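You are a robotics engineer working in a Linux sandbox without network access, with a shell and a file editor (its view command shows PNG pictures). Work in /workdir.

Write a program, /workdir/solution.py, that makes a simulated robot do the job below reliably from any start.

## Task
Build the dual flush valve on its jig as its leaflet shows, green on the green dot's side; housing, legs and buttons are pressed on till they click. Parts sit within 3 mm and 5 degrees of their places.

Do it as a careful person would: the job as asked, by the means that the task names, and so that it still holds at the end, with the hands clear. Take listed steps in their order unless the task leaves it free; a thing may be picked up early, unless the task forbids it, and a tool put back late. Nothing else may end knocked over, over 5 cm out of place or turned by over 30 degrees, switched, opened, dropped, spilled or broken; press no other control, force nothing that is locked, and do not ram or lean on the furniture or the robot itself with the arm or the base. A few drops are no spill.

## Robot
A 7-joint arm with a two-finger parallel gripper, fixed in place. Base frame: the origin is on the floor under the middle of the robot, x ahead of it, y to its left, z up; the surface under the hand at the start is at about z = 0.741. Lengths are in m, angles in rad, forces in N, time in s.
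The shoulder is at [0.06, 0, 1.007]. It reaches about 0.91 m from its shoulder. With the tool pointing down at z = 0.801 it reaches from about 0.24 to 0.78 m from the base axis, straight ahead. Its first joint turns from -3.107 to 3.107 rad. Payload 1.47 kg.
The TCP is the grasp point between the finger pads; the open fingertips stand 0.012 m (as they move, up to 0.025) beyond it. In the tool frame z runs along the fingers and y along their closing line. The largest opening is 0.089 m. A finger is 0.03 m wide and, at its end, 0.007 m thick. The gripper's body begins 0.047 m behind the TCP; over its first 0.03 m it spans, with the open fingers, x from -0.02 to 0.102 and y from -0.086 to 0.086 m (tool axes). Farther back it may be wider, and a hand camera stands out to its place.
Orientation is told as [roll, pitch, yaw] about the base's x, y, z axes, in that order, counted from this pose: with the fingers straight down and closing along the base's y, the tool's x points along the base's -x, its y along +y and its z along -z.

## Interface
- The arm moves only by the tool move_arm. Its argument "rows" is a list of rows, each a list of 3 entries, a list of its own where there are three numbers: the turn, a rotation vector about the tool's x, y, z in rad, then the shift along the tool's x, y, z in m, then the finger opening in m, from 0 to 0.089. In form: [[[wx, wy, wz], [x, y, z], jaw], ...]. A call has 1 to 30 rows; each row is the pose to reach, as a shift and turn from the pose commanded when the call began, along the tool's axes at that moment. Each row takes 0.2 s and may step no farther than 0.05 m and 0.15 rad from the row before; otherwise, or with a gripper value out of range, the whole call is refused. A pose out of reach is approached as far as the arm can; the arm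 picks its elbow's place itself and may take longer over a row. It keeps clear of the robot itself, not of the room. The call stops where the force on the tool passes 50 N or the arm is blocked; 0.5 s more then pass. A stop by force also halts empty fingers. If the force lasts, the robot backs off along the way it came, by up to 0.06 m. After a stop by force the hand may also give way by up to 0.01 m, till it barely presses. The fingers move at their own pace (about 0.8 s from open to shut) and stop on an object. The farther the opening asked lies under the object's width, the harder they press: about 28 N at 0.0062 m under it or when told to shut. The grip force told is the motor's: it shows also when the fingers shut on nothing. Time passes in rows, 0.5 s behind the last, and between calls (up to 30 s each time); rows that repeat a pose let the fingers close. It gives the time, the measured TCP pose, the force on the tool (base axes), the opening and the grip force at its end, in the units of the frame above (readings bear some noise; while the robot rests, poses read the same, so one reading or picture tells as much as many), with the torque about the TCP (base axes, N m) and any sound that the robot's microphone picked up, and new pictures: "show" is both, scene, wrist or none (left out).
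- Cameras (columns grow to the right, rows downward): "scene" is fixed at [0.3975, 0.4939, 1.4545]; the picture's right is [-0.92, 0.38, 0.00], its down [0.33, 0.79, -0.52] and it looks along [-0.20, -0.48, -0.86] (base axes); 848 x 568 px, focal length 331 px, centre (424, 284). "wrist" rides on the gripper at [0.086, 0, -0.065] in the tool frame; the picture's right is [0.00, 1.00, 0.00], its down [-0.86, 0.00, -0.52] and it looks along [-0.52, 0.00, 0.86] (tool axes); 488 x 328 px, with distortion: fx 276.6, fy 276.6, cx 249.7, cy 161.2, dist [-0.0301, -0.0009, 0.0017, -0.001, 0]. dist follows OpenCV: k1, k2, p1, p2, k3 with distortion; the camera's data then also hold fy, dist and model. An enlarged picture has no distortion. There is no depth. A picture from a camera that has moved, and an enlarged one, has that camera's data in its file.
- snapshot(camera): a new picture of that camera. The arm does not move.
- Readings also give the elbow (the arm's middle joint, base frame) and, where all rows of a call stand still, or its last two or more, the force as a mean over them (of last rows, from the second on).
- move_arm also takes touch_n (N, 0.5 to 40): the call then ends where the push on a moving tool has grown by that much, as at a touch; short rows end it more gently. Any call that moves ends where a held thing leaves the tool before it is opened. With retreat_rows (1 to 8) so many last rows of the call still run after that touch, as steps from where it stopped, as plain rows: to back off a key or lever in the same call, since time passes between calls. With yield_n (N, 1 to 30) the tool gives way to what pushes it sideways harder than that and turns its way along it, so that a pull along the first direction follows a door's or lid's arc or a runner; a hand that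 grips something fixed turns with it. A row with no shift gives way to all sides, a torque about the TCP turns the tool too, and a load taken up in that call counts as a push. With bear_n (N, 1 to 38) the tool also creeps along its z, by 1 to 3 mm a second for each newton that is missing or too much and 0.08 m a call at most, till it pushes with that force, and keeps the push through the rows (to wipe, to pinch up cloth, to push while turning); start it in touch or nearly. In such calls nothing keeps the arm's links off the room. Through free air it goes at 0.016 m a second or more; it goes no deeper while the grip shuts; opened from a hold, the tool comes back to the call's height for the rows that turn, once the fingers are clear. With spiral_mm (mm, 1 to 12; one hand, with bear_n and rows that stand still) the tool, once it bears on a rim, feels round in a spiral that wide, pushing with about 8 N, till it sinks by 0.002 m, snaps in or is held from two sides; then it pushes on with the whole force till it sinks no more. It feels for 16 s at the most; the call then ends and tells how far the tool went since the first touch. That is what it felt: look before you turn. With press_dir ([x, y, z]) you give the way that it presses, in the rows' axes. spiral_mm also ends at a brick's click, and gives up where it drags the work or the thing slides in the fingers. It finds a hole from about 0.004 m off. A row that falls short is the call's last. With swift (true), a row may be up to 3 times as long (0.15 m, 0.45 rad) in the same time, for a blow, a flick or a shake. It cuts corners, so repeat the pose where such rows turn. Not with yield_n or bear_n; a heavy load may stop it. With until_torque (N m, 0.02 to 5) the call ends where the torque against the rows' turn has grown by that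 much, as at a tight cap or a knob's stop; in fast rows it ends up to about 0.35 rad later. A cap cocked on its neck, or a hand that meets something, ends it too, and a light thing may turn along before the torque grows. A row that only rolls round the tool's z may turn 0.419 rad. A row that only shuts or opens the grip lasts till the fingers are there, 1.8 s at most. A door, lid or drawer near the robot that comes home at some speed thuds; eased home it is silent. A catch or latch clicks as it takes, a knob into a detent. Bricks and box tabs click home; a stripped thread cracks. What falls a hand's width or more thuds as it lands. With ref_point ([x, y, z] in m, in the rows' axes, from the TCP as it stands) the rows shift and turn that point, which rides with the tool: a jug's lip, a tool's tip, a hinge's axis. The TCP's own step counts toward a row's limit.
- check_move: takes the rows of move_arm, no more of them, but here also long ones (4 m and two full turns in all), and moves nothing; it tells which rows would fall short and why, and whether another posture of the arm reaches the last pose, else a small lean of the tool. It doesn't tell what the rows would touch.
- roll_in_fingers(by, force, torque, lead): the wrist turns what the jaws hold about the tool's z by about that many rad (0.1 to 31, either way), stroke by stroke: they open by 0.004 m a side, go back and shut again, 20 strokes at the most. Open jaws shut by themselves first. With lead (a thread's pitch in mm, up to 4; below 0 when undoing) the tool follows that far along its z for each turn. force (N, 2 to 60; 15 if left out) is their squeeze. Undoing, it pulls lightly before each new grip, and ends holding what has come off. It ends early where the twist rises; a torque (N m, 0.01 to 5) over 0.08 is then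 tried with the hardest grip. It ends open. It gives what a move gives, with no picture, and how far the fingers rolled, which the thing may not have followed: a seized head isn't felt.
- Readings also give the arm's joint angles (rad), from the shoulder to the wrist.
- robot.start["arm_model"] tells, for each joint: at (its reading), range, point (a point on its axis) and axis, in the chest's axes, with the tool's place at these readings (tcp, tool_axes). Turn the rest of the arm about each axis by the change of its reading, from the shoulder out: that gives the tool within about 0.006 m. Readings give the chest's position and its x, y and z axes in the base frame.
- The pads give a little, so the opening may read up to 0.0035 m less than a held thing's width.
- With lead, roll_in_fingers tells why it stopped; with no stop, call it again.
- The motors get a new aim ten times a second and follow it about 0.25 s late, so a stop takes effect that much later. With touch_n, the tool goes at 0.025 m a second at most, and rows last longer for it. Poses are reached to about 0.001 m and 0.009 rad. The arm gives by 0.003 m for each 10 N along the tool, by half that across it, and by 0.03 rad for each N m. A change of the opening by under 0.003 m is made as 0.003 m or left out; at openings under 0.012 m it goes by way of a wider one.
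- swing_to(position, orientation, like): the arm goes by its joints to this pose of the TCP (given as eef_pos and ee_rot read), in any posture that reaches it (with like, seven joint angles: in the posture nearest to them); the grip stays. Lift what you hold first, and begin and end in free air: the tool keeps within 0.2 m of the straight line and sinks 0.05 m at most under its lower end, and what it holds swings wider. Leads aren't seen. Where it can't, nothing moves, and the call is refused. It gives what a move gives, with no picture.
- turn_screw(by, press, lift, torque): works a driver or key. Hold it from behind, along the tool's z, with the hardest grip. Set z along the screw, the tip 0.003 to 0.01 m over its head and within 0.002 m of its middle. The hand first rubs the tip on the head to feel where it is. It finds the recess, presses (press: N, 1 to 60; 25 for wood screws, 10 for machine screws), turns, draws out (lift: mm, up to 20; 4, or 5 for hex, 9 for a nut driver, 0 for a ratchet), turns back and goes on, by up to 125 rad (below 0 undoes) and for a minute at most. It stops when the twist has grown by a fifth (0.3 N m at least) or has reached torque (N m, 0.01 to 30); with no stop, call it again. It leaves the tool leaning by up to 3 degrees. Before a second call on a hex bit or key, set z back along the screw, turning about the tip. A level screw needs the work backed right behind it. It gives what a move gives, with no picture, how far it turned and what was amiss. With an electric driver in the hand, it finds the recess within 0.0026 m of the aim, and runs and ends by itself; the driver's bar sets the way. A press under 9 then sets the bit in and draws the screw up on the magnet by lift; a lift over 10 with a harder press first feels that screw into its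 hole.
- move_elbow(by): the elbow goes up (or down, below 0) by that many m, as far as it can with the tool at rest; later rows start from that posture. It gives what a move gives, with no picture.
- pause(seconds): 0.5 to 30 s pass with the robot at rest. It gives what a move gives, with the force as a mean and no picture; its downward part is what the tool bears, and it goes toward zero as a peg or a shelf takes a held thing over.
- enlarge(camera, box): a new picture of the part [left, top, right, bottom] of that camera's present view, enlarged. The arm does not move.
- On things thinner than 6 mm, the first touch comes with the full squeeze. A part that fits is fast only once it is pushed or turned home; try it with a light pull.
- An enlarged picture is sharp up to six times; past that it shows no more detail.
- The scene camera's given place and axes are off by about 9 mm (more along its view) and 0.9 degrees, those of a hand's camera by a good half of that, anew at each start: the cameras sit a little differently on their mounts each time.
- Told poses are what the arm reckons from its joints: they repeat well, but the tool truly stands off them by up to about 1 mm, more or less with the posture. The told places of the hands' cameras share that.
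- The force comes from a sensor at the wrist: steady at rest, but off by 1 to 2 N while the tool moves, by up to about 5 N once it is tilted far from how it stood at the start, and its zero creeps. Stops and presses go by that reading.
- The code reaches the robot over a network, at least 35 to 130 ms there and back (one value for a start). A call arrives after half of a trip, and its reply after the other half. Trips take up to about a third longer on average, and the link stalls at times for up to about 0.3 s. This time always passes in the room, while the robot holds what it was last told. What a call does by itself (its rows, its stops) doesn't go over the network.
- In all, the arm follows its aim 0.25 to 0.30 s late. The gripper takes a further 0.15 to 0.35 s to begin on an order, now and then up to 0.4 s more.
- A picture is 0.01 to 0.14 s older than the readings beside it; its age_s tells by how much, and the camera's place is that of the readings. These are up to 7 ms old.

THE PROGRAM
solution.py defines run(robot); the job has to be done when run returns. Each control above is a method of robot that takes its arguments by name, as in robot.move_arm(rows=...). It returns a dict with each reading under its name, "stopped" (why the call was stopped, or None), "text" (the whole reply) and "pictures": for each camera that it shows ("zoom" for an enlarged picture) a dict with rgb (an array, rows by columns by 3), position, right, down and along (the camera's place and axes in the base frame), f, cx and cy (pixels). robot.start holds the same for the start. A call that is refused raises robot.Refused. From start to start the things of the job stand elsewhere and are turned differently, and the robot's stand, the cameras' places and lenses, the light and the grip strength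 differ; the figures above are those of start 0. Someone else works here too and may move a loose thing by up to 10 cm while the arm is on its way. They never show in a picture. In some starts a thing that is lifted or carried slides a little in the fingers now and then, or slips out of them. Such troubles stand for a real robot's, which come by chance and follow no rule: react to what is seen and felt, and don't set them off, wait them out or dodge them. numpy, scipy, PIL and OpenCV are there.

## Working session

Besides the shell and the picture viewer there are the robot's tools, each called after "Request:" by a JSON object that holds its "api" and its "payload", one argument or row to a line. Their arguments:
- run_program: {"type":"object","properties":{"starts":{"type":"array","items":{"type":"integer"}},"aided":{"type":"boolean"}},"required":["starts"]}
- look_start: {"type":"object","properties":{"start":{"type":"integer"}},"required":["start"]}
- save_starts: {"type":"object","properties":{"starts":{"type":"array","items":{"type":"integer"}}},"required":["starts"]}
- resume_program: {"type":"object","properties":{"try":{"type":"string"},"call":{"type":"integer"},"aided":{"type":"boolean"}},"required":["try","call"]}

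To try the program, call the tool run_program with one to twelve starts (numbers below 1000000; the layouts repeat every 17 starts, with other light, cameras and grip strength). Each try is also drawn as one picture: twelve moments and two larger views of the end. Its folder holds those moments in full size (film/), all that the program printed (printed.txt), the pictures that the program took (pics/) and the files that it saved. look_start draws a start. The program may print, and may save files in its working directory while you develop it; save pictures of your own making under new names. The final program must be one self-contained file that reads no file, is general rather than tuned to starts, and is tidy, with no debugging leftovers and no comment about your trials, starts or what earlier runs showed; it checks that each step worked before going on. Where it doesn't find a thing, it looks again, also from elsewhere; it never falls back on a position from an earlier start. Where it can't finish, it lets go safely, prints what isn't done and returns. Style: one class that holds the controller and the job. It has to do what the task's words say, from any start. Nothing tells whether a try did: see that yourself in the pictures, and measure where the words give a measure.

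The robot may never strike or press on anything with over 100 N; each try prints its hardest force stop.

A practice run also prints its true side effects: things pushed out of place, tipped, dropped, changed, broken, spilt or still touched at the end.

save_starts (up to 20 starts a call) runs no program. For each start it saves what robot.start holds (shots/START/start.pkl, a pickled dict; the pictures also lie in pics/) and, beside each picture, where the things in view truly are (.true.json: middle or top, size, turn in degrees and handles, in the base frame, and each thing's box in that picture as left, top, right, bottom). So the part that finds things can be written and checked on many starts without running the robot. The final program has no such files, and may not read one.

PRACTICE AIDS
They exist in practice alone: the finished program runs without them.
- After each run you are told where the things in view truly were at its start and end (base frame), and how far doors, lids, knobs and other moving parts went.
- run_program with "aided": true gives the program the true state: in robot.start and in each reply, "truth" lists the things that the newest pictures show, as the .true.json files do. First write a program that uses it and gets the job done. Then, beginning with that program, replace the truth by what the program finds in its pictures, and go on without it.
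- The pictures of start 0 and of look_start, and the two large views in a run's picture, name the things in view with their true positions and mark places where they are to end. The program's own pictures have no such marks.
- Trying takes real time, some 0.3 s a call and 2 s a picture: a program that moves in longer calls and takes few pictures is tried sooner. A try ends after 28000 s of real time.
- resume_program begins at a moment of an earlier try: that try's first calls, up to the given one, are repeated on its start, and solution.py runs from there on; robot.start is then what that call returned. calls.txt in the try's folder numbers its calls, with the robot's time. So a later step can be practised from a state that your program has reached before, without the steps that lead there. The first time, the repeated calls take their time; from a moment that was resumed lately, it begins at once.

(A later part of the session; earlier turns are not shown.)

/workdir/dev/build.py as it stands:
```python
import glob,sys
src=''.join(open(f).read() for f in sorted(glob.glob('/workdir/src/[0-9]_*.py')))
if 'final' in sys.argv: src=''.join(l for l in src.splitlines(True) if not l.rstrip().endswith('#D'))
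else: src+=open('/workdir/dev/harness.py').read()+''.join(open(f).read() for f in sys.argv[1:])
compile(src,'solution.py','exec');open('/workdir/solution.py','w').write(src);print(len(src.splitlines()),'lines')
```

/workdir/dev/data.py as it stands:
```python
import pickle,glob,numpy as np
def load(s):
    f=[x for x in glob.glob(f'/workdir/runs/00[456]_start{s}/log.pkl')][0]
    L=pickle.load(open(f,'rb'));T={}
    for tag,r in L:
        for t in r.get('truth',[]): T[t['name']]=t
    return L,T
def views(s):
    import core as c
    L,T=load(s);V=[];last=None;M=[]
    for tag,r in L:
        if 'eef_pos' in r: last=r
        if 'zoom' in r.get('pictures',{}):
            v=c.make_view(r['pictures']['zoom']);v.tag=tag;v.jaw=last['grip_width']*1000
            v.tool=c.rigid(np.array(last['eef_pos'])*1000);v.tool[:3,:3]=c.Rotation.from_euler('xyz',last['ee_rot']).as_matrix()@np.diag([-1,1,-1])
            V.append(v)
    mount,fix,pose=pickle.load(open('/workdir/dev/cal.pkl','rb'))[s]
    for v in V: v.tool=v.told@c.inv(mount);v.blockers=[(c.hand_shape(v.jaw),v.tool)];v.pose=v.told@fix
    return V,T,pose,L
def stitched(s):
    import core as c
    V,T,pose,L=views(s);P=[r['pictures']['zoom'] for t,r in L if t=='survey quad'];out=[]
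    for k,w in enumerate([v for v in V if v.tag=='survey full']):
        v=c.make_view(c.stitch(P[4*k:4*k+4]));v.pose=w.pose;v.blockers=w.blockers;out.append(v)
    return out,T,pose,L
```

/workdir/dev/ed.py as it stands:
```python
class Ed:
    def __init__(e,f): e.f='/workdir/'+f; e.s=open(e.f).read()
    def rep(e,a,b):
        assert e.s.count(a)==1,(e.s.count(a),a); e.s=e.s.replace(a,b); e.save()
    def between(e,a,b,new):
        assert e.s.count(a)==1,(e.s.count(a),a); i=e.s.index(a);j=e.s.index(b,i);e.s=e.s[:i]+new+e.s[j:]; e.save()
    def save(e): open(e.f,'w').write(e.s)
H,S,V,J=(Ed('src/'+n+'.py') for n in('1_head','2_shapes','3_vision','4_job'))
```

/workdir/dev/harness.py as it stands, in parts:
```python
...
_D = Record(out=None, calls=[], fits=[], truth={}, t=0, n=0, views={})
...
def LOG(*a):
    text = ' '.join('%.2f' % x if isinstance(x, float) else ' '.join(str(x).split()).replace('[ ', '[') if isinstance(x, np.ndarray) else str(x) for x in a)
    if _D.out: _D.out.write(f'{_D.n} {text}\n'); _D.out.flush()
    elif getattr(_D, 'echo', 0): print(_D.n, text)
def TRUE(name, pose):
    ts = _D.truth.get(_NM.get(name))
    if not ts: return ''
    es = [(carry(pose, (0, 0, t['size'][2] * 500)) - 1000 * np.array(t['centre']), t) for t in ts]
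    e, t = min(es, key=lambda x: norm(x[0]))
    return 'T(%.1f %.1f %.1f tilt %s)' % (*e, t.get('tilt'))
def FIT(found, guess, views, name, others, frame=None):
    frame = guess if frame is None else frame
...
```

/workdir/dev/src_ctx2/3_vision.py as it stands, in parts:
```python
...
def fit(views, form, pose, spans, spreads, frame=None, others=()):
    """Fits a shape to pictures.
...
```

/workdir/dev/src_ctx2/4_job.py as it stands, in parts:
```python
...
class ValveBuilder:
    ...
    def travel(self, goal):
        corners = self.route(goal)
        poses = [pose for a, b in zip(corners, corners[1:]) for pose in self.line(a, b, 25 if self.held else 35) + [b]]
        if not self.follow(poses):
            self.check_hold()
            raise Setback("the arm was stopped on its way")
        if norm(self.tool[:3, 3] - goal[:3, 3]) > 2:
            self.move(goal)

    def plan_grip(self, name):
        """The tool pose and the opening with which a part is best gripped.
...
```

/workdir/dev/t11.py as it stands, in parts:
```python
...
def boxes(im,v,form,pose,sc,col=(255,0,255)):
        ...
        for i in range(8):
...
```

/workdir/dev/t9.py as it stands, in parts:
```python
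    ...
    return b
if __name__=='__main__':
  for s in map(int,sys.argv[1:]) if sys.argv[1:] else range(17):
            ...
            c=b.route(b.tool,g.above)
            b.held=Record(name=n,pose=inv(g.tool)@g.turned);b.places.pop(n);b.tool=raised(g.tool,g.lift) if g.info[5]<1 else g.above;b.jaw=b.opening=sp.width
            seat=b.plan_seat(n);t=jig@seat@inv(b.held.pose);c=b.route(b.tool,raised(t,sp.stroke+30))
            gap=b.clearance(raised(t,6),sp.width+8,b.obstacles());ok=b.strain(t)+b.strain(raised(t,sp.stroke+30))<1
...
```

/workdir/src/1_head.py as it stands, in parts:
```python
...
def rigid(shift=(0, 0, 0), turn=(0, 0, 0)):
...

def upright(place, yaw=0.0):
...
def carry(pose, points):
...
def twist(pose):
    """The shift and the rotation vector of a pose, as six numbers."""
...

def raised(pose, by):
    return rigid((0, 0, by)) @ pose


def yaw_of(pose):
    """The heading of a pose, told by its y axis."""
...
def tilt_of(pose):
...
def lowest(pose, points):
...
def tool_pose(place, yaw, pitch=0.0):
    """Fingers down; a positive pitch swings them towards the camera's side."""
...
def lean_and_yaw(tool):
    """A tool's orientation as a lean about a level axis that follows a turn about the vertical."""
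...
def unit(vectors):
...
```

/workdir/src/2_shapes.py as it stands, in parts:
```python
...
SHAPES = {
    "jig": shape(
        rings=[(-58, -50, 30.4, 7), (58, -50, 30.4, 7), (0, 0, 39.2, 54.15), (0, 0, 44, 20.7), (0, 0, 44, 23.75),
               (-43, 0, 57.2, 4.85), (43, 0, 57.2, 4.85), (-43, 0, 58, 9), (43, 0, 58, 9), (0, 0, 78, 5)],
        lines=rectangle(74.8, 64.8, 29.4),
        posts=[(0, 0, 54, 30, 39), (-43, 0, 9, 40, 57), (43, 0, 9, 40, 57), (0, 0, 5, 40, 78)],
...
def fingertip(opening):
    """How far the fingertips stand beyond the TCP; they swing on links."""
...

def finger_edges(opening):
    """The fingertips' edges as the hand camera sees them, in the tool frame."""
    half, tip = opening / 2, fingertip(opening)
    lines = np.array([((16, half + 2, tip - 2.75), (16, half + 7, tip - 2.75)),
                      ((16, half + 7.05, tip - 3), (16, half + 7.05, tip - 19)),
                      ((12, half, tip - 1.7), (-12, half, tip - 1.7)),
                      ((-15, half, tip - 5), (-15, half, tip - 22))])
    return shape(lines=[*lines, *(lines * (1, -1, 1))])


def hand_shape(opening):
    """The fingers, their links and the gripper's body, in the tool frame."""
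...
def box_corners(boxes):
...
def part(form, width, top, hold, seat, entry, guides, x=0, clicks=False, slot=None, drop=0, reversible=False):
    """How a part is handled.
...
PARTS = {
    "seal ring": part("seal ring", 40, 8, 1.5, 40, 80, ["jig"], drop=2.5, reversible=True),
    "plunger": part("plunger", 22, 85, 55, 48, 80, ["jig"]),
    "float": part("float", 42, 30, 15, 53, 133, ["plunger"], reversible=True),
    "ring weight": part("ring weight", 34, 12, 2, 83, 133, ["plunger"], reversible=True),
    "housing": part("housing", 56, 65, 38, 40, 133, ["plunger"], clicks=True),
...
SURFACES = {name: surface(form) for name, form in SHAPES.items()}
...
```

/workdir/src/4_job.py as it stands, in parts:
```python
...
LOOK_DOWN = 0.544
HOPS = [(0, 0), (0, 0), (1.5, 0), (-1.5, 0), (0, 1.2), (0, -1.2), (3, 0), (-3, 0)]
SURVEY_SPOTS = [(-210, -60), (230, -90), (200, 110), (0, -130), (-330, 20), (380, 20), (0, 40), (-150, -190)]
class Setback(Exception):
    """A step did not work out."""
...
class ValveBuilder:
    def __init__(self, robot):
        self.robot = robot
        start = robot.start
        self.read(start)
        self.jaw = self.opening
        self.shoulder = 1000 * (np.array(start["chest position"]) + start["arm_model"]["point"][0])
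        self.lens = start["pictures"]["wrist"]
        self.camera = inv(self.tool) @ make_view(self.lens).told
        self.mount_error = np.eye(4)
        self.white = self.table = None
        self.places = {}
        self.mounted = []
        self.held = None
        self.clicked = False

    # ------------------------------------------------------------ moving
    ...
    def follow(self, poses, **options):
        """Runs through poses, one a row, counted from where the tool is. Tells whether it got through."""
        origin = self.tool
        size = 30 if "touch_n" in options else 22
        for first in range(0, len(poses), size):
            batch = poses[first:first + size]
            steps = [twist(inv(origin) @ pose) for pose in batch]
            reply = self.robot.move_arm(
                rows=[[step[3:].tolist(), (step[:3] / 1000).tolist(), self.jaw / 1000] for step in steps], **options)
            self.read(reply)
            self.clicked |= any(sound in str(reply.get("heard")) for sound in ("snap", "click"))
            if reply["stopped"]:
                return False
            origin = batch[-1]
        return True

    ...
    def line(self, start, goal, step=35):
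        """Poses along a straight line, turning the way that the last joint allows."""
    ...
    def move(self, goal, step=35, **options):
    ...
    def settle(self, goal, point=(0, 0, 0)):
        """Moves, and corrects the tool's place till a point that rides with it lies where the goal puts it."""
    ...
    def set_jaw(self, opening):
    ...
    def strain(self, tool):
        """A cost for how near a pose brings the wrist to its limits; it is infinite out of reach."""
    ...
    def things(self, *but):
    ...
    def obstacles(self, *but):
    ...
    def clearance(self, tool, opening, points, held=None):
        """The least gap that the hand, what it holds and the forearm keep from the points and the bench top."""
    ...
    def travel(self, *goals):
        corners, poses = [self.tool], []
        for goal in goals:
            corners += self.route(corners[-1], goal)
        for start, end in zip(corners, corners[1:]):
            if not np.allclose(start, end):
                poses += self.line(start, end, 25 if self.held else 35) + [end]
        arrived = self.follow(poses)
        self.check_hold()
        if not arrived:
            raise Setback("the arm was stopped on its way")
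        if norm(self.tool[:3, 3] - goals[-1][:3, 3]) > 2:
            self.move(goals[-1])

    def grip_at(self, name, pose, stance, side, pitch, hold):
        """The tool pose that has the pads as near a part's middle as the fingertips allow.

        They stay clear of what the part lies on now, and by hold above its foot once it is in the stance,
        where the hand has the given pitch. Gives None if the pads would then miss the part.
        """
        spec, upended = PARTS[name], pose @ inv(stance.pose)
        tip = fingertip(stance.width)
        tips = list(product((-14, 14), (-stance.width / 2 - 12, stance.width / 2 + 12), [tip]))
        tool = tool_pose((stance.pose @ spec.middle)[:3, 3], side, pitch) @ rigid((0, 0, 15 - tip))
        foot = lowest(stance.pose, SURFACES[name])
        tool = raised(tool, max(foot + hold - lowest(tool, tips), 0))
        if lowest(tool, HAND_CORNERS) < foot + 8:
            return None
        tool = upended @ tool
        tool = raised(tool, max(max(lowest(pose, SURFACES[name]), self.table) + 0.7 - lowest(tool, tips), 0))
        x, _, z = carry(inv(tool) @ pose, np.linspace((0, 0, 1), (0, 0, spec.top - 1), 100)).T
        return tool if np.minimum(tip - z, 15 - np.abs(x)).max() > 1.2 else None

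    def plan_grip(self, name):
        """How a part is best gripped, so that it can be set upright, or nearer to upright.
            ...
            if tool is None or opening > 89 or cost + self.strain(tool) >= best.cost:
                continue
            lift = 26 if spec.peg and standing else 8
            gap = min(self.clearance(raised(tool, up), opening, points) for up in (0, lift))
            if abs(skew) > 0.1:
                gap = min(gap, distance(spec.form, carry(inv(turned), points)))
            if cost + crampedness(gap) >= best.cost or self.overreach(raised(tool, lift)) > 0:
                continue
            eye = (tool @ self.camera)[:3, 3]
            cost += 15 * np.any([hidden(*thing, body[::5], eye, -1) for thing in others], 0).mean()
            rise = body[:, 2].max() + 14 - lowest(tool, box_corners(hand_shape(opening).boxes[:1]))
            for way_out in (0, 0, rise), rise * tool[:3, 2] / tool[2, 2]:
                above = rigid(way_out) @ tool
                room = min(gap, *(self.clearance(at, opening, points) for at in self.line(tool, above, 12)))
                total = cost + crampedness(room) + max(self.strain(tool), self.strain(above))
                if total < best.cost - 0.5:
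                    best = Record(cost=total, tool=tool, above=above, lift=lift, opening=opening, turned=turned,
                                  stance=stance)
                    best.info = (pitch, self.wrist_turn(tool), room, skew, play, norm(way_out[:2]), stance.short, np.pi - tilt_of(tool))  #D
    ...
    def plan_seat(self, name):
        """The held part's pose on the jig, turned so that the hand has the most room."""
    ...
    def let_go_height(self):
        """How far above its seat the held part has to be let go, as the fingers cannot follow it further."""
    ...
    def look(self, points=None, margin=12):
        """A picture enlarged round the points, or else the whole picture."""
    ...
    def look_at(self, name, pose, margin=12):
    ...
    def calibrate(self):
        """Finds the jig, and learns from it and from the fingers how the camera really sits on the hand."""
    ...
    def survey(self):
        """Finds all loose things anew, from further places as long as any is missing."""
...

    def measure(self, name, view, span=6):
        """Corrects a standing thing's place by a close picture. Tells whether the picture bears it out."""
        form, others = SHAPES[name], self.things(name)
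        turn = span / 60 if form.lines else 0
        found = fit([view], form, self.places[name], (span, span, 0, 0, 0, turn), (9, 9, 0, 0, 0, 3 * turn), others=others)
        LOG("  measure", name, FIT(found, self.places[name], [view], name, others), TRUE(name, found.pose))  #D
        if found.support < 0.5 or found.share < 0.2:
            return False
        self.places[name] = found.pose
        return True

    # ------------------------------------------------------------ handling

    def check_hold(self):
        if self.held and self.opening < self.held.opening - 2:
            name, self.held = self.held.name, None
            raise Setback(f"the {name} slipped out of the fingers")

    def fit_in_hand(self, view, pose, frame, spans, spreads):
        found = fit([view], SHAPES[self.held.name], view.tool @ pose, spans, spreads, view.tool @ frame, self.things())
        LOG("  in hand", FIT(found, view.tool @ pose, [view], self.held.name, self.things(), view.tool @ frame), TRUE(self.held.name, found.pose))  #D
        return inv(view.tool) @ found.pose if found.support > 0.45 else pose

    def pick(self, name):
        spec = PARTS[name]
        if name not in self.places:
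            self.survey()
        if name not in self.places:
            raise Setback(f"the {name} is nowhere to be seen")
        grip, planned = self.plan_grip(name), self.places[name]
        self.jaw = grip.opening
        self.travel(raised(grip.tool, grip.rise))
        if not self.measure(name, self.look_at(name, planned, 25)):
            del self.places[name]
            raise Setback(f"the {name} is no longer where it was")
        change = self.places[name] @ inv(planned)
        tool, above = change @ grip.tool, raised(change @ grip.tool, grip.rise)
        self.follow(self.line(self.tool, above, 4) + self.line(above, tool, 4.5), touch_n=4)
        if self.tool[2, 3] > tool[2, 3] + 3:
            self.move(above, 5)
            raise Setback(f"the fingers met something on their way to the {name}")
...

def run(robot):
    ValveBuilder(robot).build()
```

```bash
cd /workdir/dev; python3 - <<'E'
from ed import *
J.between("    def measure(self, name, view, span=6):","def run(robot):",'''    def measure(self, name, view, span=6):
        """Corrects a resting thing's place by a close picture. Tells whether the picture bears it out."""
        form, pose, others = SHAPES[name], self.places[name], self.things(name)
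        turn = span / 60 if form.lines or tilt_of(pose) > 0.1 else 0
        middle = upright(carry(pose, SURFACES[name].mean(0)), yaw_of(pose))
        found = fit([view], form, pose, (span, span, 0, 0, 0, turn), (9, 9, 0, 0, 0, 3 * turn), middle, others)
        LOG("  measure", name, FIT(found, pose, [view], name, others, middle), TRUE(name, found.pose))  #D
        if found.support < 0.5 or found.share < 0.2:
            return False
        self.places[name] = found.pose
        return True

    # ------------------------------------------------------------ handling

    def check_hold(self, stop=None):
        if self.held and (self.opening < self.held.opening - 2 or "left the tool" in str(stop)):
            name, self.lost_at, self.held = self.held.name, self.tool[:3, 3], None
            self.fallen.add(name)
            raise Setback(f"the {name} slipped out of the fingers")

    def look_at_hold(self):
        """Sees whether the held part has slid or swung in the fingers, and corrects its pose in the hand."""
        name, pose, others = self.held.name, self.tool @ self.held.pose, self.things()
        view, spec = self.look_at(name, pose, 20), PARTS[name]
        height = min(carry(inv(self.held.pose), (0, 0, 15))[2], spec.top - 3)
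        pads = upright(carry(pose, (0, 0, height)), yaw_of(self.tool))
        steady = fit([view], spec.form, pose, np.zeros(6), (0.15, 0.3, 0.5, 0.003, 0.01, 0.003), pads, others)
        across = 5 * np.sin(tilt_of(self.tool))
        slid = fit([view], spec.form, steady.pose, (across * (not spec.peg), 0, 8, 0, 0.12, 0),
                   (0.15 + across / 2, 0.3, 5, 0.003, 0.1, 0.003), pads, others)
        found = slid if slid.support > steady.support + 0.03 else steady
        LOG("  in hand", FIT(found, pose, [view], name, others, pads), steady.support, slid.support, TRUE(name, found.pose))  #D
        if found.support > 0.45:
            self.held.pose = inv(self.tool) @ found.pose

    def pick(self, name):
        grip, planned = self.plan_grip(name), self.places[name]
        self.jaw = grip.opening
        self.tried_grips.append(grip.tool)
        self.travel(grip.above)
        if not self.measure(name, self.look_at(name, planned, 25)):
            del self.places[name]
            raise Setback(f"the {name} is no longer where it was")
        change = self.places[name] @ inv(planned)
        tool, above = change @ grip.tool, change @ grip.above
        way = self.line(above, tool, 4.5)
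        if tilt_of(planned) > 0.1:
            way = way[:-1] + self.line(way[-2], raised(tool, -1), 1.2)
        self.follow(self.line(self.tool, above, 4) + way, touch_n=4)
        if self.tool[2, 3] > tool[2, 3] + 3:
            self.move(above, 5)
            raise Setback(f"the hand met something on its way to the {name}")
        self.set_jaw(grip.stance.width - (6 if name == "seal ring" else 14))
        LOG("  gripped", self.opening, _D.calls[-1][2]["grasp_force"], self.force, twist(inv(tool) @ self.tool)[:3])  #D
        if abs(self.opening - grip.stance.width + 1) > 3:
            self.set_jaw(grip.opening)
            self.move(above, 5)
            raise Setback(f"the fingers did not get hold of the {name}")
        off_centre = (inv(self.tool) @ change @ grip.turned @ PARTS[name].middle)[1, 3]
        self.places[name] = rigid(-off_centre * self.tool[:3, 1]) @ change @ grip.turned
        self.measure(name, self.look_at(name, self.places[name]), 4)
        self.held = Record(name=name, pose=inv(self.tool) @ self.places.pop(name), opening=self.opening,
                           stance=grip.stance)
        self.move(raised(self.tool, grip.lift), 5)

    def carry_to(self, goal):
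        """Carries the held part low over the bench, and lifts it only near its goal."""
        points, away = self.obstacles(), (self.tool - goal)[:3, 3] * (1, 1, 0)
        near = rigid(unit(away) * min(norm(away), 160)) @ goal
        headroom = lowest(goal @ self.held.pose, SURFACES[self.held.name]) - self.table - 25
        for low in (raised(near, -down) for down in np.arange(headroom, 20, -20)):
            if self.strain(low) == 0 and self.clearance(low, self.opening, points, self.held) > 20:
                return self.travel(low, goal)
        return self.travel(goal)

    def let_go(self):
        """Opens the fingers and draws them up clear of the part."""
        name, pose, self.held = self.held.name, self.tool @ self.held.pose, None
        self.places[name] = pose
        self.set_jaw(self.opening + 8)
        top = carry(pose, SURFACES[name])[:, 2].max()
        self.move(raised(self.tool, top + 9 - lowest(self.tool, tip_corners(self.opening))), 7)

    def aim_at_guides(self, name):
        """The jig's pose as the things that guide the held part stand now."""
        spec, jig = PARTS[name], self.places["jig"]
        view = self.look(np.vstack([carry(self.places[guide], SURFACES[guide]) for guide in spec.guides]))
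        view.blockers.append((spec.form, self.tool @ self.held.pose))
        shifts = []
        for guide in spec.guides:
            if view.pose[2, 2] < -0.6:
                self.measure(guide, view, 2)
            nominal = PARTS[guide].seat if guide in PARTS else np.eye(4)
            shifts.append((self.places[guide] @ inv(nominal) @ spec.seat - jig @ spec.seat)[:3, 3] * (1, 1, 0))
        return rigid(np.mean(shifts, axis=0)) @ jig

    def insert(self, name):
        """Lowers the held part onto its seat by touch; where it lands on a rim, it tries again close by."""
        spec, held = PARTS[name], self.held
        seat = self.plan_seat(name)
        self.carry_to(raised(self.places["jig"] @ seat @ inv(held.pose), spec.stroke + 30))
        self.look_at_hold()
        seat = self.aim_at_guides(name) @ seat
        for hop in HOPS:
            tool, drop = seat @ inv(held.pose), self.let_go_height()
            tool = rigid(carry(upright((0, 0, 0), yaw_of(tool)), (*hop, 0))) @ tool
            self.settle(raised(tool, spec.stroke + 4), held.pose[:3, 3])
            self.move(raised(self.tool, -spec.stroke - 4 + (drop or -7)), 1.6, touch_n=6)
            height = (self.tool @ held.pose)[2, 3] - seat[2, 3]
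            LOG("  lowered", hop, self.force @ self.places["jig"][:3, :3], (self.tool @ held.pose - seat)[:3, 3] @ self.places["jig"][:3, :3], TRUE(name, seat))  #D
            if height < drop + 4:
                self.let_go()
                self.places[name] = self.places["jig"] @ spec.seat
                self.mounted.append(name)
                return
            self.move(raised(self.tool, max(spec.stroke - height, 0) + 4), 4)
            self.look_at_hold()
        raise Setback(f"the {name} does not go onto its seat")

    def press(self, name):
        """Presses on a part's top with the fingertips till it clicks, without pushing it sideways."""
        self.set_jaw(31 if name == "housing" else 0)
        tip, top = (0, 0, fingertip(self.jaw)), carry(self.places[name], (0, 0, PARTS[name].top))
        self.settle(tool_pose(top + (0, 0, tip[2] + 7), lean_and_yaw(self.tool)[1]), tip)
        rest, spot, pushed = self.force, carry(self.tool, tip), np.zeros(3)
        inward = unit((self.shoulder - top) * (1, 1, 0))
        self.move(raised(self.tool, -5), 2)
        while not self.clicked and (self.force - rest)[2] < 40 and pushed[2] > -40:
            sideways = 0.15 * (self.force - rest) + 0.5 * (spot - carry(self.tool, tip)) + 0.3 * inward
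            shift = np.array([*sideways[:2], -2.5])
            if not self.follow([rigid(shift / 2) @ self.tool, rigid(shift) @ self.tool]):
                break
            pushed += shift
            LOG("  pressed", (carry(self.tool, tip) - top) @ self.places["jig"][:3, :3], (self.force - rest) @ self.places["jig"][:3, :3], sideways @ self.places["jig"][:3, :2])  #D
        eased = rigid(-pushed) @ self.tool
        self.follow(self.line(self.tool, eased, 5) + self.line(eased, raised(eased, 14), 7))
        if not self.clicked:
            raise Setback(f"the {name} did not click")

    def mount(self, name):
        self.tried_grips, self.clicked = [], False
        for attempt in range(4):
            try:
                LOG("==", name, attempt)  #D
                if name in self.fallen:  #D
                    return  #D
                if name not in self.places:
                    self.survey()
                if name not in self.places:
                    raise Setback(f"the {name} is nowhere to be seen")
                if name not in self.mounted:
                    self.pick(name)
                    self.insert(name)
                if PARTS[name].clicks and not self.clicked:
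                    self.press(name)
                if not self.measure(name, self.look_at(name, self.places[name]), 3):
                    LOG("UNVERIFIED")  #D
                return
            except Setback as setback:
                print(setback)
                LOG("SETBACK", setback)  #D
                if self.held:
                    raise

    def build(self):
        self.calibrate()
        for name in PARTS:
            self.mount(name)


''')
J.rep('''        self.held = None
        self.clicked = False
''','''        self.fallen = set()
        self.tried_grips = []
        self.held = self.lost_at = None
        self.clicked = False
''')
J.rep('''            if reply["stopped"]:
                return False
''','''            self.check_hold(reply["stopped"])
            if reply["stopped"]:
                return False
''')
J.rep('''        arrived = self.follow(poses)
        self.check_hold()
        if not arrived:
            raise Setback("the arm was stopped on its way")
        if norm(self.tool[:3, 3] - goals[-1][:3, 3]) > 2:
            self.move(goals[-1])
''','''        if not self.follow(poses):
            raise Setback("the arm was stopped on its way")
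        if apart(self.tool, goals[-1]) > 3:
            self.move(goals[-1])
        if apart(self.tool, goals[-1]) > 8:
            raise Setback("the arm fell short of its goal")
''')
J.rep('''            eye = (tool @ self.camera)[:3, 3]
            cost += 15''','''            eye = (tool @ self.camera)[:3, 3]
            cost += sum(12 * (apart(tool, tried) < 40) for tried in self.tried_grips)
            cost += 15''')
J.rep("lowest(tool, box_corners(hand_shape(opening).boxes[:1]))","lowest(tool, tip_corners(stance.width))")
J.rep('''        tip = fingertip(stance.width)
        tips = list(product((-14, 14), (-stance.width / 2 - 12, stance.width / 2 + 12), [tip]))
''','''        tip, tips = fingertip(stance.width), tip_corners(stance.width)
''')
J.rep("HOPS = [(0, 0), (0, 0), (1.5, 0), (-1.5, 0), (0, 1.2), (0, -1.2), (3, 0), (-3, 0)]",
"HOPS = [(0, 0), (0, 0), (1.5, 0), (-1.5, 0), (0, 1.3), (0, -1.3), (3, 0), (-3, 0),\n        (1.8, 1.3), (-1.8, -1.3), (1.8, -1.3), (-1.8, 1.3), (4.5, 0), (-4.5, 0)]")
S.rep('''def finger_edges(''','''def tip_corners(opening):
    return list(product((-14, 14), (-opening / 2 - 10, opening / 2 + 10), [fingertip(opening)]))


def finger_edges(''')
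H.rep('''def raised(''','''def apart(pose, other):
    """How far two poses differ; a turn counts as its arc at 100 mm."""
    return norm(twist(inv(pose) @ other) * (1, 1, 1, 100, 100, 100))


def raised(''')
E
sed -i 's/b.tool=raised(g.tool,g.lift) if g.info\[5\]<1 else g.above/b.tool=raised(g.tool,g.lift)/; s/c=b.route(b.tool,raised(t,sp.stroke+30))/b.travel=lambda *G:[b.route(x,y) for x,y in zip((b.tool,*G),G)];b.carry_to(raised(t,sp.stroke+30))/' t9.py
sed -i 's/^if __name__/core.LOG=lambda *a: a[0]=="   route" and a[4]<0 and print(*a)\nif __name__/' t9.py
python3 t9.py 0 4 9 16 12 11 10; python3 build.py
```

```text
0 30s bridge: p0.34 w-0.2 gap11 k0.8 o6 a10 sg25; green button: p-0.34 w-2.1 gap14 k0.0 o14 a9 sg11; blue button: p0.00 w2.4 gap9 k0.0 o14 a0 sg11
4 28s blue button: p-0.56 w-2.8 gap7 k0.0 o14 a17 sg10
9 21s bridge: p0.00 w0.3 gap2 k0.0 o6 a0 sg25; bezel: p0.11 w-0.3 gap10 k0.0 o14 a0 sg10
16 28s first leg: p0.56 w-0.1 gap7 k0.0 o6 a0 sg22; second leg: p-0.11 w-2.4 gap10 k0.0 o14 a0 sg17
12 25s bridge: p0.34 w-0.5 gap34 k0.0 o14 a0 sg25; green button: p-0.56 w-2.4 gap12 k0.0 o14 a0 sg10
11 23s bridge: p0.11 w-0.5 gap11 k0.0 o14 a0 sg26; blue button: p0.45 w-0.1 gap11 k0.0 o14 a13 sg10
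10 24s first leg: p-0.11 w-2.7 gap12 k0.0 o14 a0 sg17
1199 lines
```

Request:
{"api": "run_program", "payload": {
  "starts": [0,4,9,16,12,13],
  "aided": true
}}

```text
start 0: the program ran to its end; ended at 545 s after 282 calls; force stops 0; side effects: none; picture: runs/012_start0/film.png
truly, at the start (base frame, m): seal ring middle [0.032, 0.496, 0.745], turned -77.0 degrees; plunger tube middle [0.208, 0.304, 0.783], turned 24.0 degrees; yellow float middle [0.149, 0.533, 0.756], turned -125.0 degrees; ring weight middle [0.194, 0.383, 0.747], turned -28.0 degrees; black bridge middle [0.666, 0.421, 0.749], turned -21.0 degrees; green push rod middle [0.53, 0.338, 0.782], turned -47.0 degrees; blue push rod middle [0.561, 0.305, 0.782], turned -47.0 degrees; button bezel middle [0.417, 0.298, 0.747], turned 146.0 degrees; valve housing middle [0.24, 0.585, 0.773], turned -54.0 degrees; bridge leg middle [0.467, 0.406, 0.809], turned -47.0 degrees; bridge leg middle [0.499, 0.372, 0.809], turned -47.0 degrees; large flush button middle [0.515, 0.506, 0.753], turned 168.0 degrees; small flush button middle [0.285, 0.365, 0.753], turned 104.0 degrees; valve base middle [0.334, 0.458, 0.781], turned -41.0 degrees; drilled block middle [0.514, 0.355, 0.752], turned -47.0 degrees; bench vice screw bar middle [0.601, 0.521, 0.907], turned to 0.0 degrees (shut 0.0, open 200.0)
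truly, at the end (base frame, m): plunger tube middle [0.334, 0.458, 0.831], turned 6.0 degrees; black bridge middle [0.335, 0.458, 0.894], turned -41.0 degrees; green push rod middle [0.321, 0.47, 0.882], turned 140.0 degrees; blue push rod middle [0.349, 0.446, 0.882], turned 154.0 degrees; button bezel middle [0.334, 0.458, 0.908], turned -42.0 degrees; valve housing middle [0.334, 0.458, 0.813], turned -72.0 degrees; bridge leg middle [0.301, 0.486, 0.844], turned -41.0 degrees; bridge leg middle [0.366, 0.43, 0.844], turned 139.0 degrees; large flush button middle [0.321, 0.47, 0.921], turned 15.0 degrees; small flush button middle [0.304, 0.324, 0.753], turned 155.0 degrees; valve base middle [0.334, 0.458, 0.781], turned -41.0 degrees; drilled block middle [0.514, 0.356, 0.752], turned -47.0 degrees; leaflet middle [0.35, 0.707, 0.873], turned -41.0 degrees; bench vice screw bar middle [0.601, 0.521, 0.907], turned to 0.0 degrees (shut 0.0, open 200.0)
truly, parts that move: bench vice screw bar turns from 0 (shut) to 200 (open) degrees: 0 at the start, 0 to 0 on the way, 0 at the end; bench vice jaw slides from 0 (shut) to 80 (open) mm: 0 at the start, 0 to 0 on the way, 0 at the end; brown spares box right front ear turns from 90 (shut) to 0 (open) degrees: -0 at the start, -0 to -0 on the way, -0 at the end; brown spares box right side turns from 90 (shut) to 0 (open) degrees: -0 at the start, -0 to -0 on the way, -0 at the end; brown spares box inner wall turns from 90 (shut) to 0 (open) degrees: 0 at the start, 0 to 0 on the way, 0 at the end
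the blue button slipped out of the fingers

start 4: the program ran to its end; ended at 526 s after 265 calls; force stops 0; side effects: flush large button is still touched; picture: runs/012_start4/film.png
truly, at the start (base frame, m): seal ring middle [0.136, 0.359, 0.734], turned 134.0 degrees; plunger tube middle [0.237, 0.467, 0.773], turned -84.0 degrees; yellow float middle [0.17, 0.602, 0.745], turned -60.0 degrees; ring weight middle [0.062, 0.571, 0.736], turned 141.0 degrees; black bridge middle [0.459, 0.186, 0.738], turned -163.0 degrees; green push rod middle [0.596, 0.286, 0.772], turned -39.0 degrees; blue push rod middle [0.632, 0.257, 0.772], turned -39.0 degrees; button bezel middle [0.283, 0.244, 0.737], turned -86.0 degrees; valve housing middle [0.099, 0.435, 0.763], turned 60.0 degrees; bridge leg middle [0.524, 0.344, 0.798], turned -39.0 degrees; bridge leg middle [0.56, 0.315, 0.798], turned -39.0 degrees; large flush button middle [0.474, 0.08, 0.742], turned 125.0 degrees; small flush button middle [0.593, 0.466, 0.742], turned 135.0 degrees; brown spares box right front ear middle [-0.04, 0.587, 0.732], turned to -0.0 degrees (shut 90.0, open 0.0); brown spares box right side middle [0.022, 0.654, 0.732], turned to -0.0 degrees (shut 90.0, open 0.0); brown spares box wall top middle [-0.129, 0.637, 0.732], turned to -0.0 degrees (shut 90.0, open 0.0)
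truly, at the end (base frame, m): seal ring middle [0.189, 0.364, 0.734], turned 117.0 degrees; plunger tube middle [0.373, 0.386, 0.813], turned -104.0 degrees; black bridge middle [0.373, 0.384, 0.883], turned -43.0 degrees; green push rod middle [0.36, 0.396, 0.872], turned 169.0 degrees; button bezel middle [0.288, 0.248, 0.737], turned -69.0 degrees; valve housing middle [0.373, 0.385, 0.803], turned 24.0 degrees; bridge leg middle [0.342, 0.414, 0.833], turned 151.0 degrees; bridge leg middle [0.405, 0.356, 0.833], turned -27.0 degrees; large flush button middle [0.359, 0.398, 0.95], turned 155.0 degrees; small flush button middle [0.593, 0.466, 0.742], turned 135.0 degrees; valve base middle [0.373, 0.385, 0.77], turned -43.0 degrees; leaflet middle [0.364, 0.646, 0.863], turned -42.0 degrees; bench vice screw bar middle [0.642, 0.441, 0.896], turned to 0.0 degrees (shut 0.0, open 200.0); drilled block middle [0.578, 0.3, 0.742], turned -39.0 degrees; bench vice jaw middle [0.693, 0.496, 0.92], slid to 0.0 (shut 0.0, open 0.08)
truly, parts that move: brown spares box right front ear turns from 90 (shut) to 0 (open) degrees: -0 at the start, -0 to -0 on the way, -0 at the end; brown spares box right side turns from 90 (shut) to 0 (open) degrees: -0 at the start, -0 to -0 on the way, -0 at the end; brown spares box wall top turns from 90 (shut) to 0 (open) degrees: -0 at the start, -0 to -0 on the way, -0 at the end; bench vice screw bar turns from 0 (shut) to 200 (open) degrees: 0 at the start, 0 to 0 on the way, 0 at the end; bench vice jaw slides from 0 (shut) to 80 (open) mm: 0 at the start, 0 to 0 on the way, 0 at the end; brown spares box right back ear turns from 90 (shut) to 0 (open) degrees: 0 at the start, 0 to 0 on the way, 0 at the end
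the seal ring slipped out of the fingers
the bridge is no longer where it was
the bezel slipped out of the fingers
ne 1150, in run
    ValveBuilder(robot).build()
    ~~~~~~~~~~~~~~~~~~~~~~~~~^^
  File "solution.py", line 1146, in build
    self.mount(name)
    ~~~~~~~~~~^^^^^^
  File "solution.py", line 1131, in mount
    self.insert(name)
    ~~~~~~~~~~~^^^^^^
  File "solution.py", line 1081, in insert
    seat = self.aim_at_guides(name) @ seat
           ~~~~~~~~~~~~~~~~~~^^^^^^
  File "solution.py", line 1065, in aim_at_guides
    view = self.look(np.vstack([carry(self.places[guide], SURFACES[guide]) for guide in spec.guides]))
                                      ~~~~~~~~~~~^^^^^^^
KeyError: 'bezel'

start 9: the program ran to its end; ended at 699 s after 421 calls; force stops 0; side effects: none; picture: runs/012_start9/film.png
truly, at the start (base frame, m): seal ring middle [0.185, 0.276, 0.754], turned -71.0 degrees; plunger tube middle [0.139, 0.548, 0.793], turned 148.0 degrees; yellow float middle [0.21, 0.608, 0.765], turned -1.0 degrees; ring weight middle [0.34, 0.215, 0.756], turned -165.0 degrees; black bridge middle [0.487, 0.268, 0.758], turned -131.0 degrees; green push rod middle [0.584, 0.135, 0.791], turned -52.0 degrees; blue push rod middle [0.612, 0.099, 0.791], turned -52.0 degrees; button bezel middle [0.295, 0.291, 0.756], turned -148.0 degrees; valve housing middle [0.072, 0.404, 0.782], turned -96.0 degrees; bridge leg middle [0.528, 0.208, 0.818], turned -52.0 degrees; bridge leg middle [0.556, 0.172, 0.818], turned -52.0 degrees; large flush button middle [0.65, 0.204, 0.762], turned 59.0 degrees; small flush button middle [0.614, 0.323, 0.762], turned -117.0 degrees; valve base middle [0.417, 0.359, 0.79], turned -45.0 degrees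; bench vice screw bar middle [0.688, 0.404, 0.916], turned to 0.0 degrees (shut 0.0, open 200.0); leaflet middle [0.438, 0.607, 0.883], turned -47.0 degrees
truly, at the end (base frame, m): plunger tube middle [0.417, 0.358, 0.841], turned 107.0 degrees; yellow float middle [0.418, 0.358, 0.818], turned -41.0 degrees; ring weight middle [0.417, 0.358, 0.839], turned -161.0 degrees; black bridge middle [0.418, 0.359, 0.903], turned -45.0 degrees; green push rod middle [0.399, 0.374, 0.827], turned -11.0 degrees; blue push rod middle [0.432, 0.346, 0.87], turned -12.0 degrees; button bezel middle [0.418, 0.36, 0.917], turned -45.0 degrees; valve housing middle [0.129, 0.597, 0.778], turned 136.0 degrees; bridge leg middle [0.387, 0.389, 0.853], turned 147.0 degrees; bridge leg middle [0.448, 0.328, 0.853], turned 150.0 degrees; large flush button middle [0.405, 0.372, 0.926], turned 88.0 degrees; small flush button middle [0.431, 0.347, 0.926], turned -102.0 degrees; valve base middle [0.417, 0.359, 0.79], turned -45.0 degrees; bench vice screw bar middle [0.688, 0.404, 0.916], turned to 0.0 degrees (shut 0.0, open 200.0); leaflet middle [0.438, 0.607, 0.883], turned -47.0 degrees; drilled block middle [0.57, 0.154, 0.761], turned -52.0 degrees
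truly, parts that move: bench vice screw bar turns from 0 (shut) to 200 (open) degrees: 0 at the start, 0 to 0 on the way, 0 at the end; bench vice jaw slides from 0 (shut) to 80 (open) mm: 0 at the start, 0 to 0 on the way, 0 at the end; brown spares box right side turns from 90 (shut) to 0 (open) degrees: -0 at the start, -0 to -0 on the way, -0 at the end
the float is no longer where it was
the housing slipped out of the fingers
the green button did not click
the green button did not click
the green button did not click
the green button did not click
the blue button did not click
the blue button did not click
the blue button did not click
the blue button did not click

start 16: the program ran to its end; ended at 563 s after 298 calls; force stops 0; side effects: none; picture: runs/012_start16/film.png
truly, at the start (base frame, m): seal ring middle [0.35, 0.185, 0.743], turned -52.0 degrees; plunger tube middle [0.051, 0.472, 0.781], turned -79.0 degrees; yellow float middle [0.306, 0.516, 0.754], turned 55.0 degrees; ring weight middle [0.296, 0.409, 0.745], turned -43.0 degrees; black bridge middle [0.697, 0.122, 0.747], turned 148.0 degrees; green push rod middle [0.635, 0.303, 0.78], turned -75.0 degrees; blue push rod middle [0.647, 0.259, 0.78], turned -75.0 degrees; button bezel middle [0.433, 0.141, 0.745], turned -156.0 degrees; valve housing middle [0.246, 0.314, 0.771], turned -23.0 degrees; bridge leg middle [0.611, 0.392, 0.807], turned -75.0 degrees; bridge leg middle [0.623, 0.347, 0.807], turned -75.0 degrees; large flush button middle [0.578, 0.084, 0.751], turned 74.0 degrees; small flush button middle [0.277, 0.2, 0.751], turned -55.0 degrees; valve base middle [0.402, 0.352, 0.779], turned -48.0 degrees; leaflet middle [0.448, 0.598, 0.872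], turned -44.0 degrees; bench vice screw bar middle [0.675, 0.38, 0.905], turned to 0.0 degrees (shut 0.0, open 200.0)
truly, at the end (base frame, m): plunger tube middle [0.402, 0.352, 0.829], turned -125.0 degrees; black bridge middle [0.403, 0.352, 0.892], turned -49.0 degrees; button bezel middle [0.403, 0.352, 0.906], turned -49.0 degrees; valve housing middle [0.402, 0.352, 0.811], turned -38.0 degrees; bridge leg middle [0.373, 0.384, 0.842], turned 28.0 degrees; bridge leg middle [0.43, 0.32, 0.842], turned -17.0 degrees; large flush button middle [0.39, 0.365, 0.919], turned -81.0 degrees; small flush button middle [0.415, 0.337, 0.919], turned 124.0 degrees; valve base middle [0.402, 0.352, 0.779], turned -48.0 degrees; bench vice screw bar middle [0.675, 0.38, 0.905], turned to 0.0 degrees (shut 0.0, open 200.0); leaflet middle [0.448, 0.598, 0.872], turned -44.0 degrees; drilled block middle [0.629, 0.325, 0.75], turned -75.0 degrees; bench vice jaw middle [0.731, 0.43, 0.929], slid to 0.0 (shut 0.0, open 0.08)
truly, parts that move: bench vice screw bar turns from 0 (shut) to 200 (open) degrees: 0 at the start, 0 to 0 on the way, 0 at the end; bench vice jaw slides from 0 (shut) to 80 (open) mm: 0 at the start, 0 to 0 on the way, 0 at the end; brown spares box right front ear turns from 90 (shut) to 0 (open) degrees: -0 at the start, -0 to -0 on the way, -0 at the end; brown spares box right side turns from 90 (shut) to 0 (open) degrees: -0 at the start, -0 to -0 on the way, -0 at the end; brown spares box inner wall turns from 90 (shut) to 0 (open) degrees: 0 at the start, 0 to 0 on the way, 0 at the end; brown spares box right back ear turns from 90 (shut) to 0 (open) degrees: 0 at the start, 0 to 0 on the way, 0 at the end

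start 12: the program ran to its end; ended at 632 s after 353 calls; force stops 0; side effects: none; picture: runs/012_start12/film.png
truly, at the start (base frame, m): seal ring middle [0.273, 0.529, 0.749], turned 65.0 degrees; plunger tube middle [0.282, 0.27, 0.787], turned -61.0 degrees; yellow float middle [0.183, 0.528, 0.76], turned 74.0 degrees; ring weight middle [0.199, 0.342, 0.751], turned 110.0 degrees; black bridge middle [0.776, 0.286, 0.753], turned -4.0 degrees; green push rod middle [0.552, 0.259, 0.786], turned -73.0 degrees; blue push rod middle [0.565, 0.215, 0.786], turned -73.0 degrees; button bezel middle [0.331, 0.198, 0.751], turned 41.0 degrees; valve housing middle [0.119, 0.425, 0.777], turned -163.0 degrees; bridge leg middle [0.526, 0.347, 0.813], turned -73.0 degrees; bridge leg middle [0.539, 0.303, 0.813], turned -73.0 degrees; large flush button middle [0.653, 0.4, 0.757], turned -26.0 degrees; small flush button middle [0.214, 0.411, 0.757], turned -110.0 degrees; bench vice screw bar middle [0.64, 0.445, 0.911], turned to 0.0 degrees (shut 0.0, open 200.0); drilled block middle [0.546, 0.281, 0.756], turned -73.0 degrees; valve base middle [0.373, 0.382, 0.785], turned -41.0 degrees
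truly, at the end (base frame, m): black bridge middle [0.374, 0.383, 0.898], turned -41.0 degrees; button bezel middle [0.373, 0.384, 0.912], turned -41.0 degrees; valve housing middle [0.373, 0.382, 0.817], turned 169.0 degrees; bridge leg middle [0.341, 0.41, 0.848], turned 125.0 degrees; bridge leg middle [0.405, 0.354, 0.848], turned 124.0 degrees; large flush button middle [0.361, 0.395, 0.925], turned -147.0 degrees; small flush button middle [0.387, 0.371, 0.925], turned -127.0 degrees; valve base middle [0.373, 0.382, 0.785], turned -41.0 degrees; bench vice screw bar middle [0.64, 0.445, 0.911], turned to 0.0 degrees (shut 0.0, open 200.0); drilled block middle [0.546, 0.281, 0.756], turned -73.0 degrees; leaflet middle [0.391, 0.635, 0.877], turned -40.0 degrees; bench vice jaw middle [0.689, 0.502, 0.935], slid to 0.0 (shut 0.0, open 0.08)
truly, parts that move: bench vice screw bar turns from 0 (shut) to 200 (open) degrees: 0 at the start, 0 to 0 on the way, 0 at the end; bench vice jaw slides from 0 (shut) to 80 (open) mm: 0 at the start, 0 to 0 on the way, 0 at the end

start 13: the program ran to its end; ended at 515 s after 276 calls; force stops 0; side effects: none; picture: runs/012_start13/film.png
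truly, at the start (base frame, m): seal ring middle [0.155, 0.642, 0.745], turned 176.0 degrees; plunger tube middle [0.342, 0.646, 0.784], turned -12.0 degrees; yellow float middle [0.297, 0.385, 0.756], turned -78.0 degrees; ring weight middle [0.147, 0.489, 0.747], turned -86.0 degrees; black bridge middle [0.675, 0.481, 0.749], turned -22.0 degrees; green push rod middle [0.679, 0.369, 0.783], turned -41.0 degrees; blue push rod middle [0.714, 0.339, 0.783], turned -41.0 degrees; button bezel middle [0.585, 0.255, 0.748], turned -156.0 degrees; valve housing middle [0.258, 0.515, 0.774], turned -28.0 degrees; bridge leg middle [0.61, 0.43, 0.809], turned -41.0 degrees; bridge leg middle [0.644, 0.399, 0.809], turned -41.0 degrees; large flush button middle [0.455, 0.325, 0.753], turned 20.0 degrees; small flush button middle [0.327, 0.446, 0.753], turned 160.0 degrees; valve base middle [0.436, 0.493, 0.781], turned -39.0 degrees
truly, at the end (base frame, m): plunger tube middle [0.436, 0.494, 0.832], turned -29.0 degrees; black bridge middle [0.437, 0.494, 0.894], turned -39.0 degrees; green push rod middle [0.423, 0.506, 0.883], turned 6.0 degrees; blue push rod middle [0.451, 0.482, 0.883], turned -99.0 degrees; button bezel middle [0.436, 0.494, 0.909], turned -40.0 degrees; valve housing middle [0.436, 0.493, 0.814], turned -51.0 degrees; bridge leg middle [0.403, 0.52, 0.844], turned -23.0 degrees; bridge leg middle [0.47, 0.466, 0.844], turned -53.0 degrees; large flush button middle [0.423, 0.505, 0.921], turned -147.0 degrees; small flush button middle [0.293, 0.469, 0.752], turned 128.0 degrees; valve base middle [0.436, 0.493, 0.781], turned -39.0 degrees; leaflet middle [0.446, 0.753, 0.874], turned -39.0 degrees; drilled block middle [0.662, 0.384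, 0.753], turned -41.0 degrees; bench vice screw bar middle [0.701, 0.566, 0.907], turned to 0.0 degrees (shut 0.0, open 200.0); brown spares box right front ear middle [0.01, 0.667, 0.743], turned to -0.0 degrees (shut 90.0, open 0.0); brown spares box right side middle [0.068, 0.739, 0.743], turned to -0.0 degrees (shut 90.0, open 0.0)
truly, parts that move: bench vice screw bar turns from 0 (shut) to 200 (open) degrees: 0 at the start, 0 to 0 on the way, 0 at the end; bench vice jaw slides from 0 (shut) to 80 (open) mm: 0 at the start, 0 to 0 on the way, 0 at the end; brown spares box right front ear turns from 90 (shut) to 0 (open) degrees: -0 at the start, -0 to -0 on the way, -0 at the end; brown spares box right side turns from 90 (shut) to 0 (open) degrees: -0 at the start, -0 to -0 on the way, -0 at the end; brown spares box right back ear turns from 90 (shut) to 0 (open) degrees: 0 at the start, 0 to 0 on the way, 0 at the end
the blue button slipped out of the fingers
```

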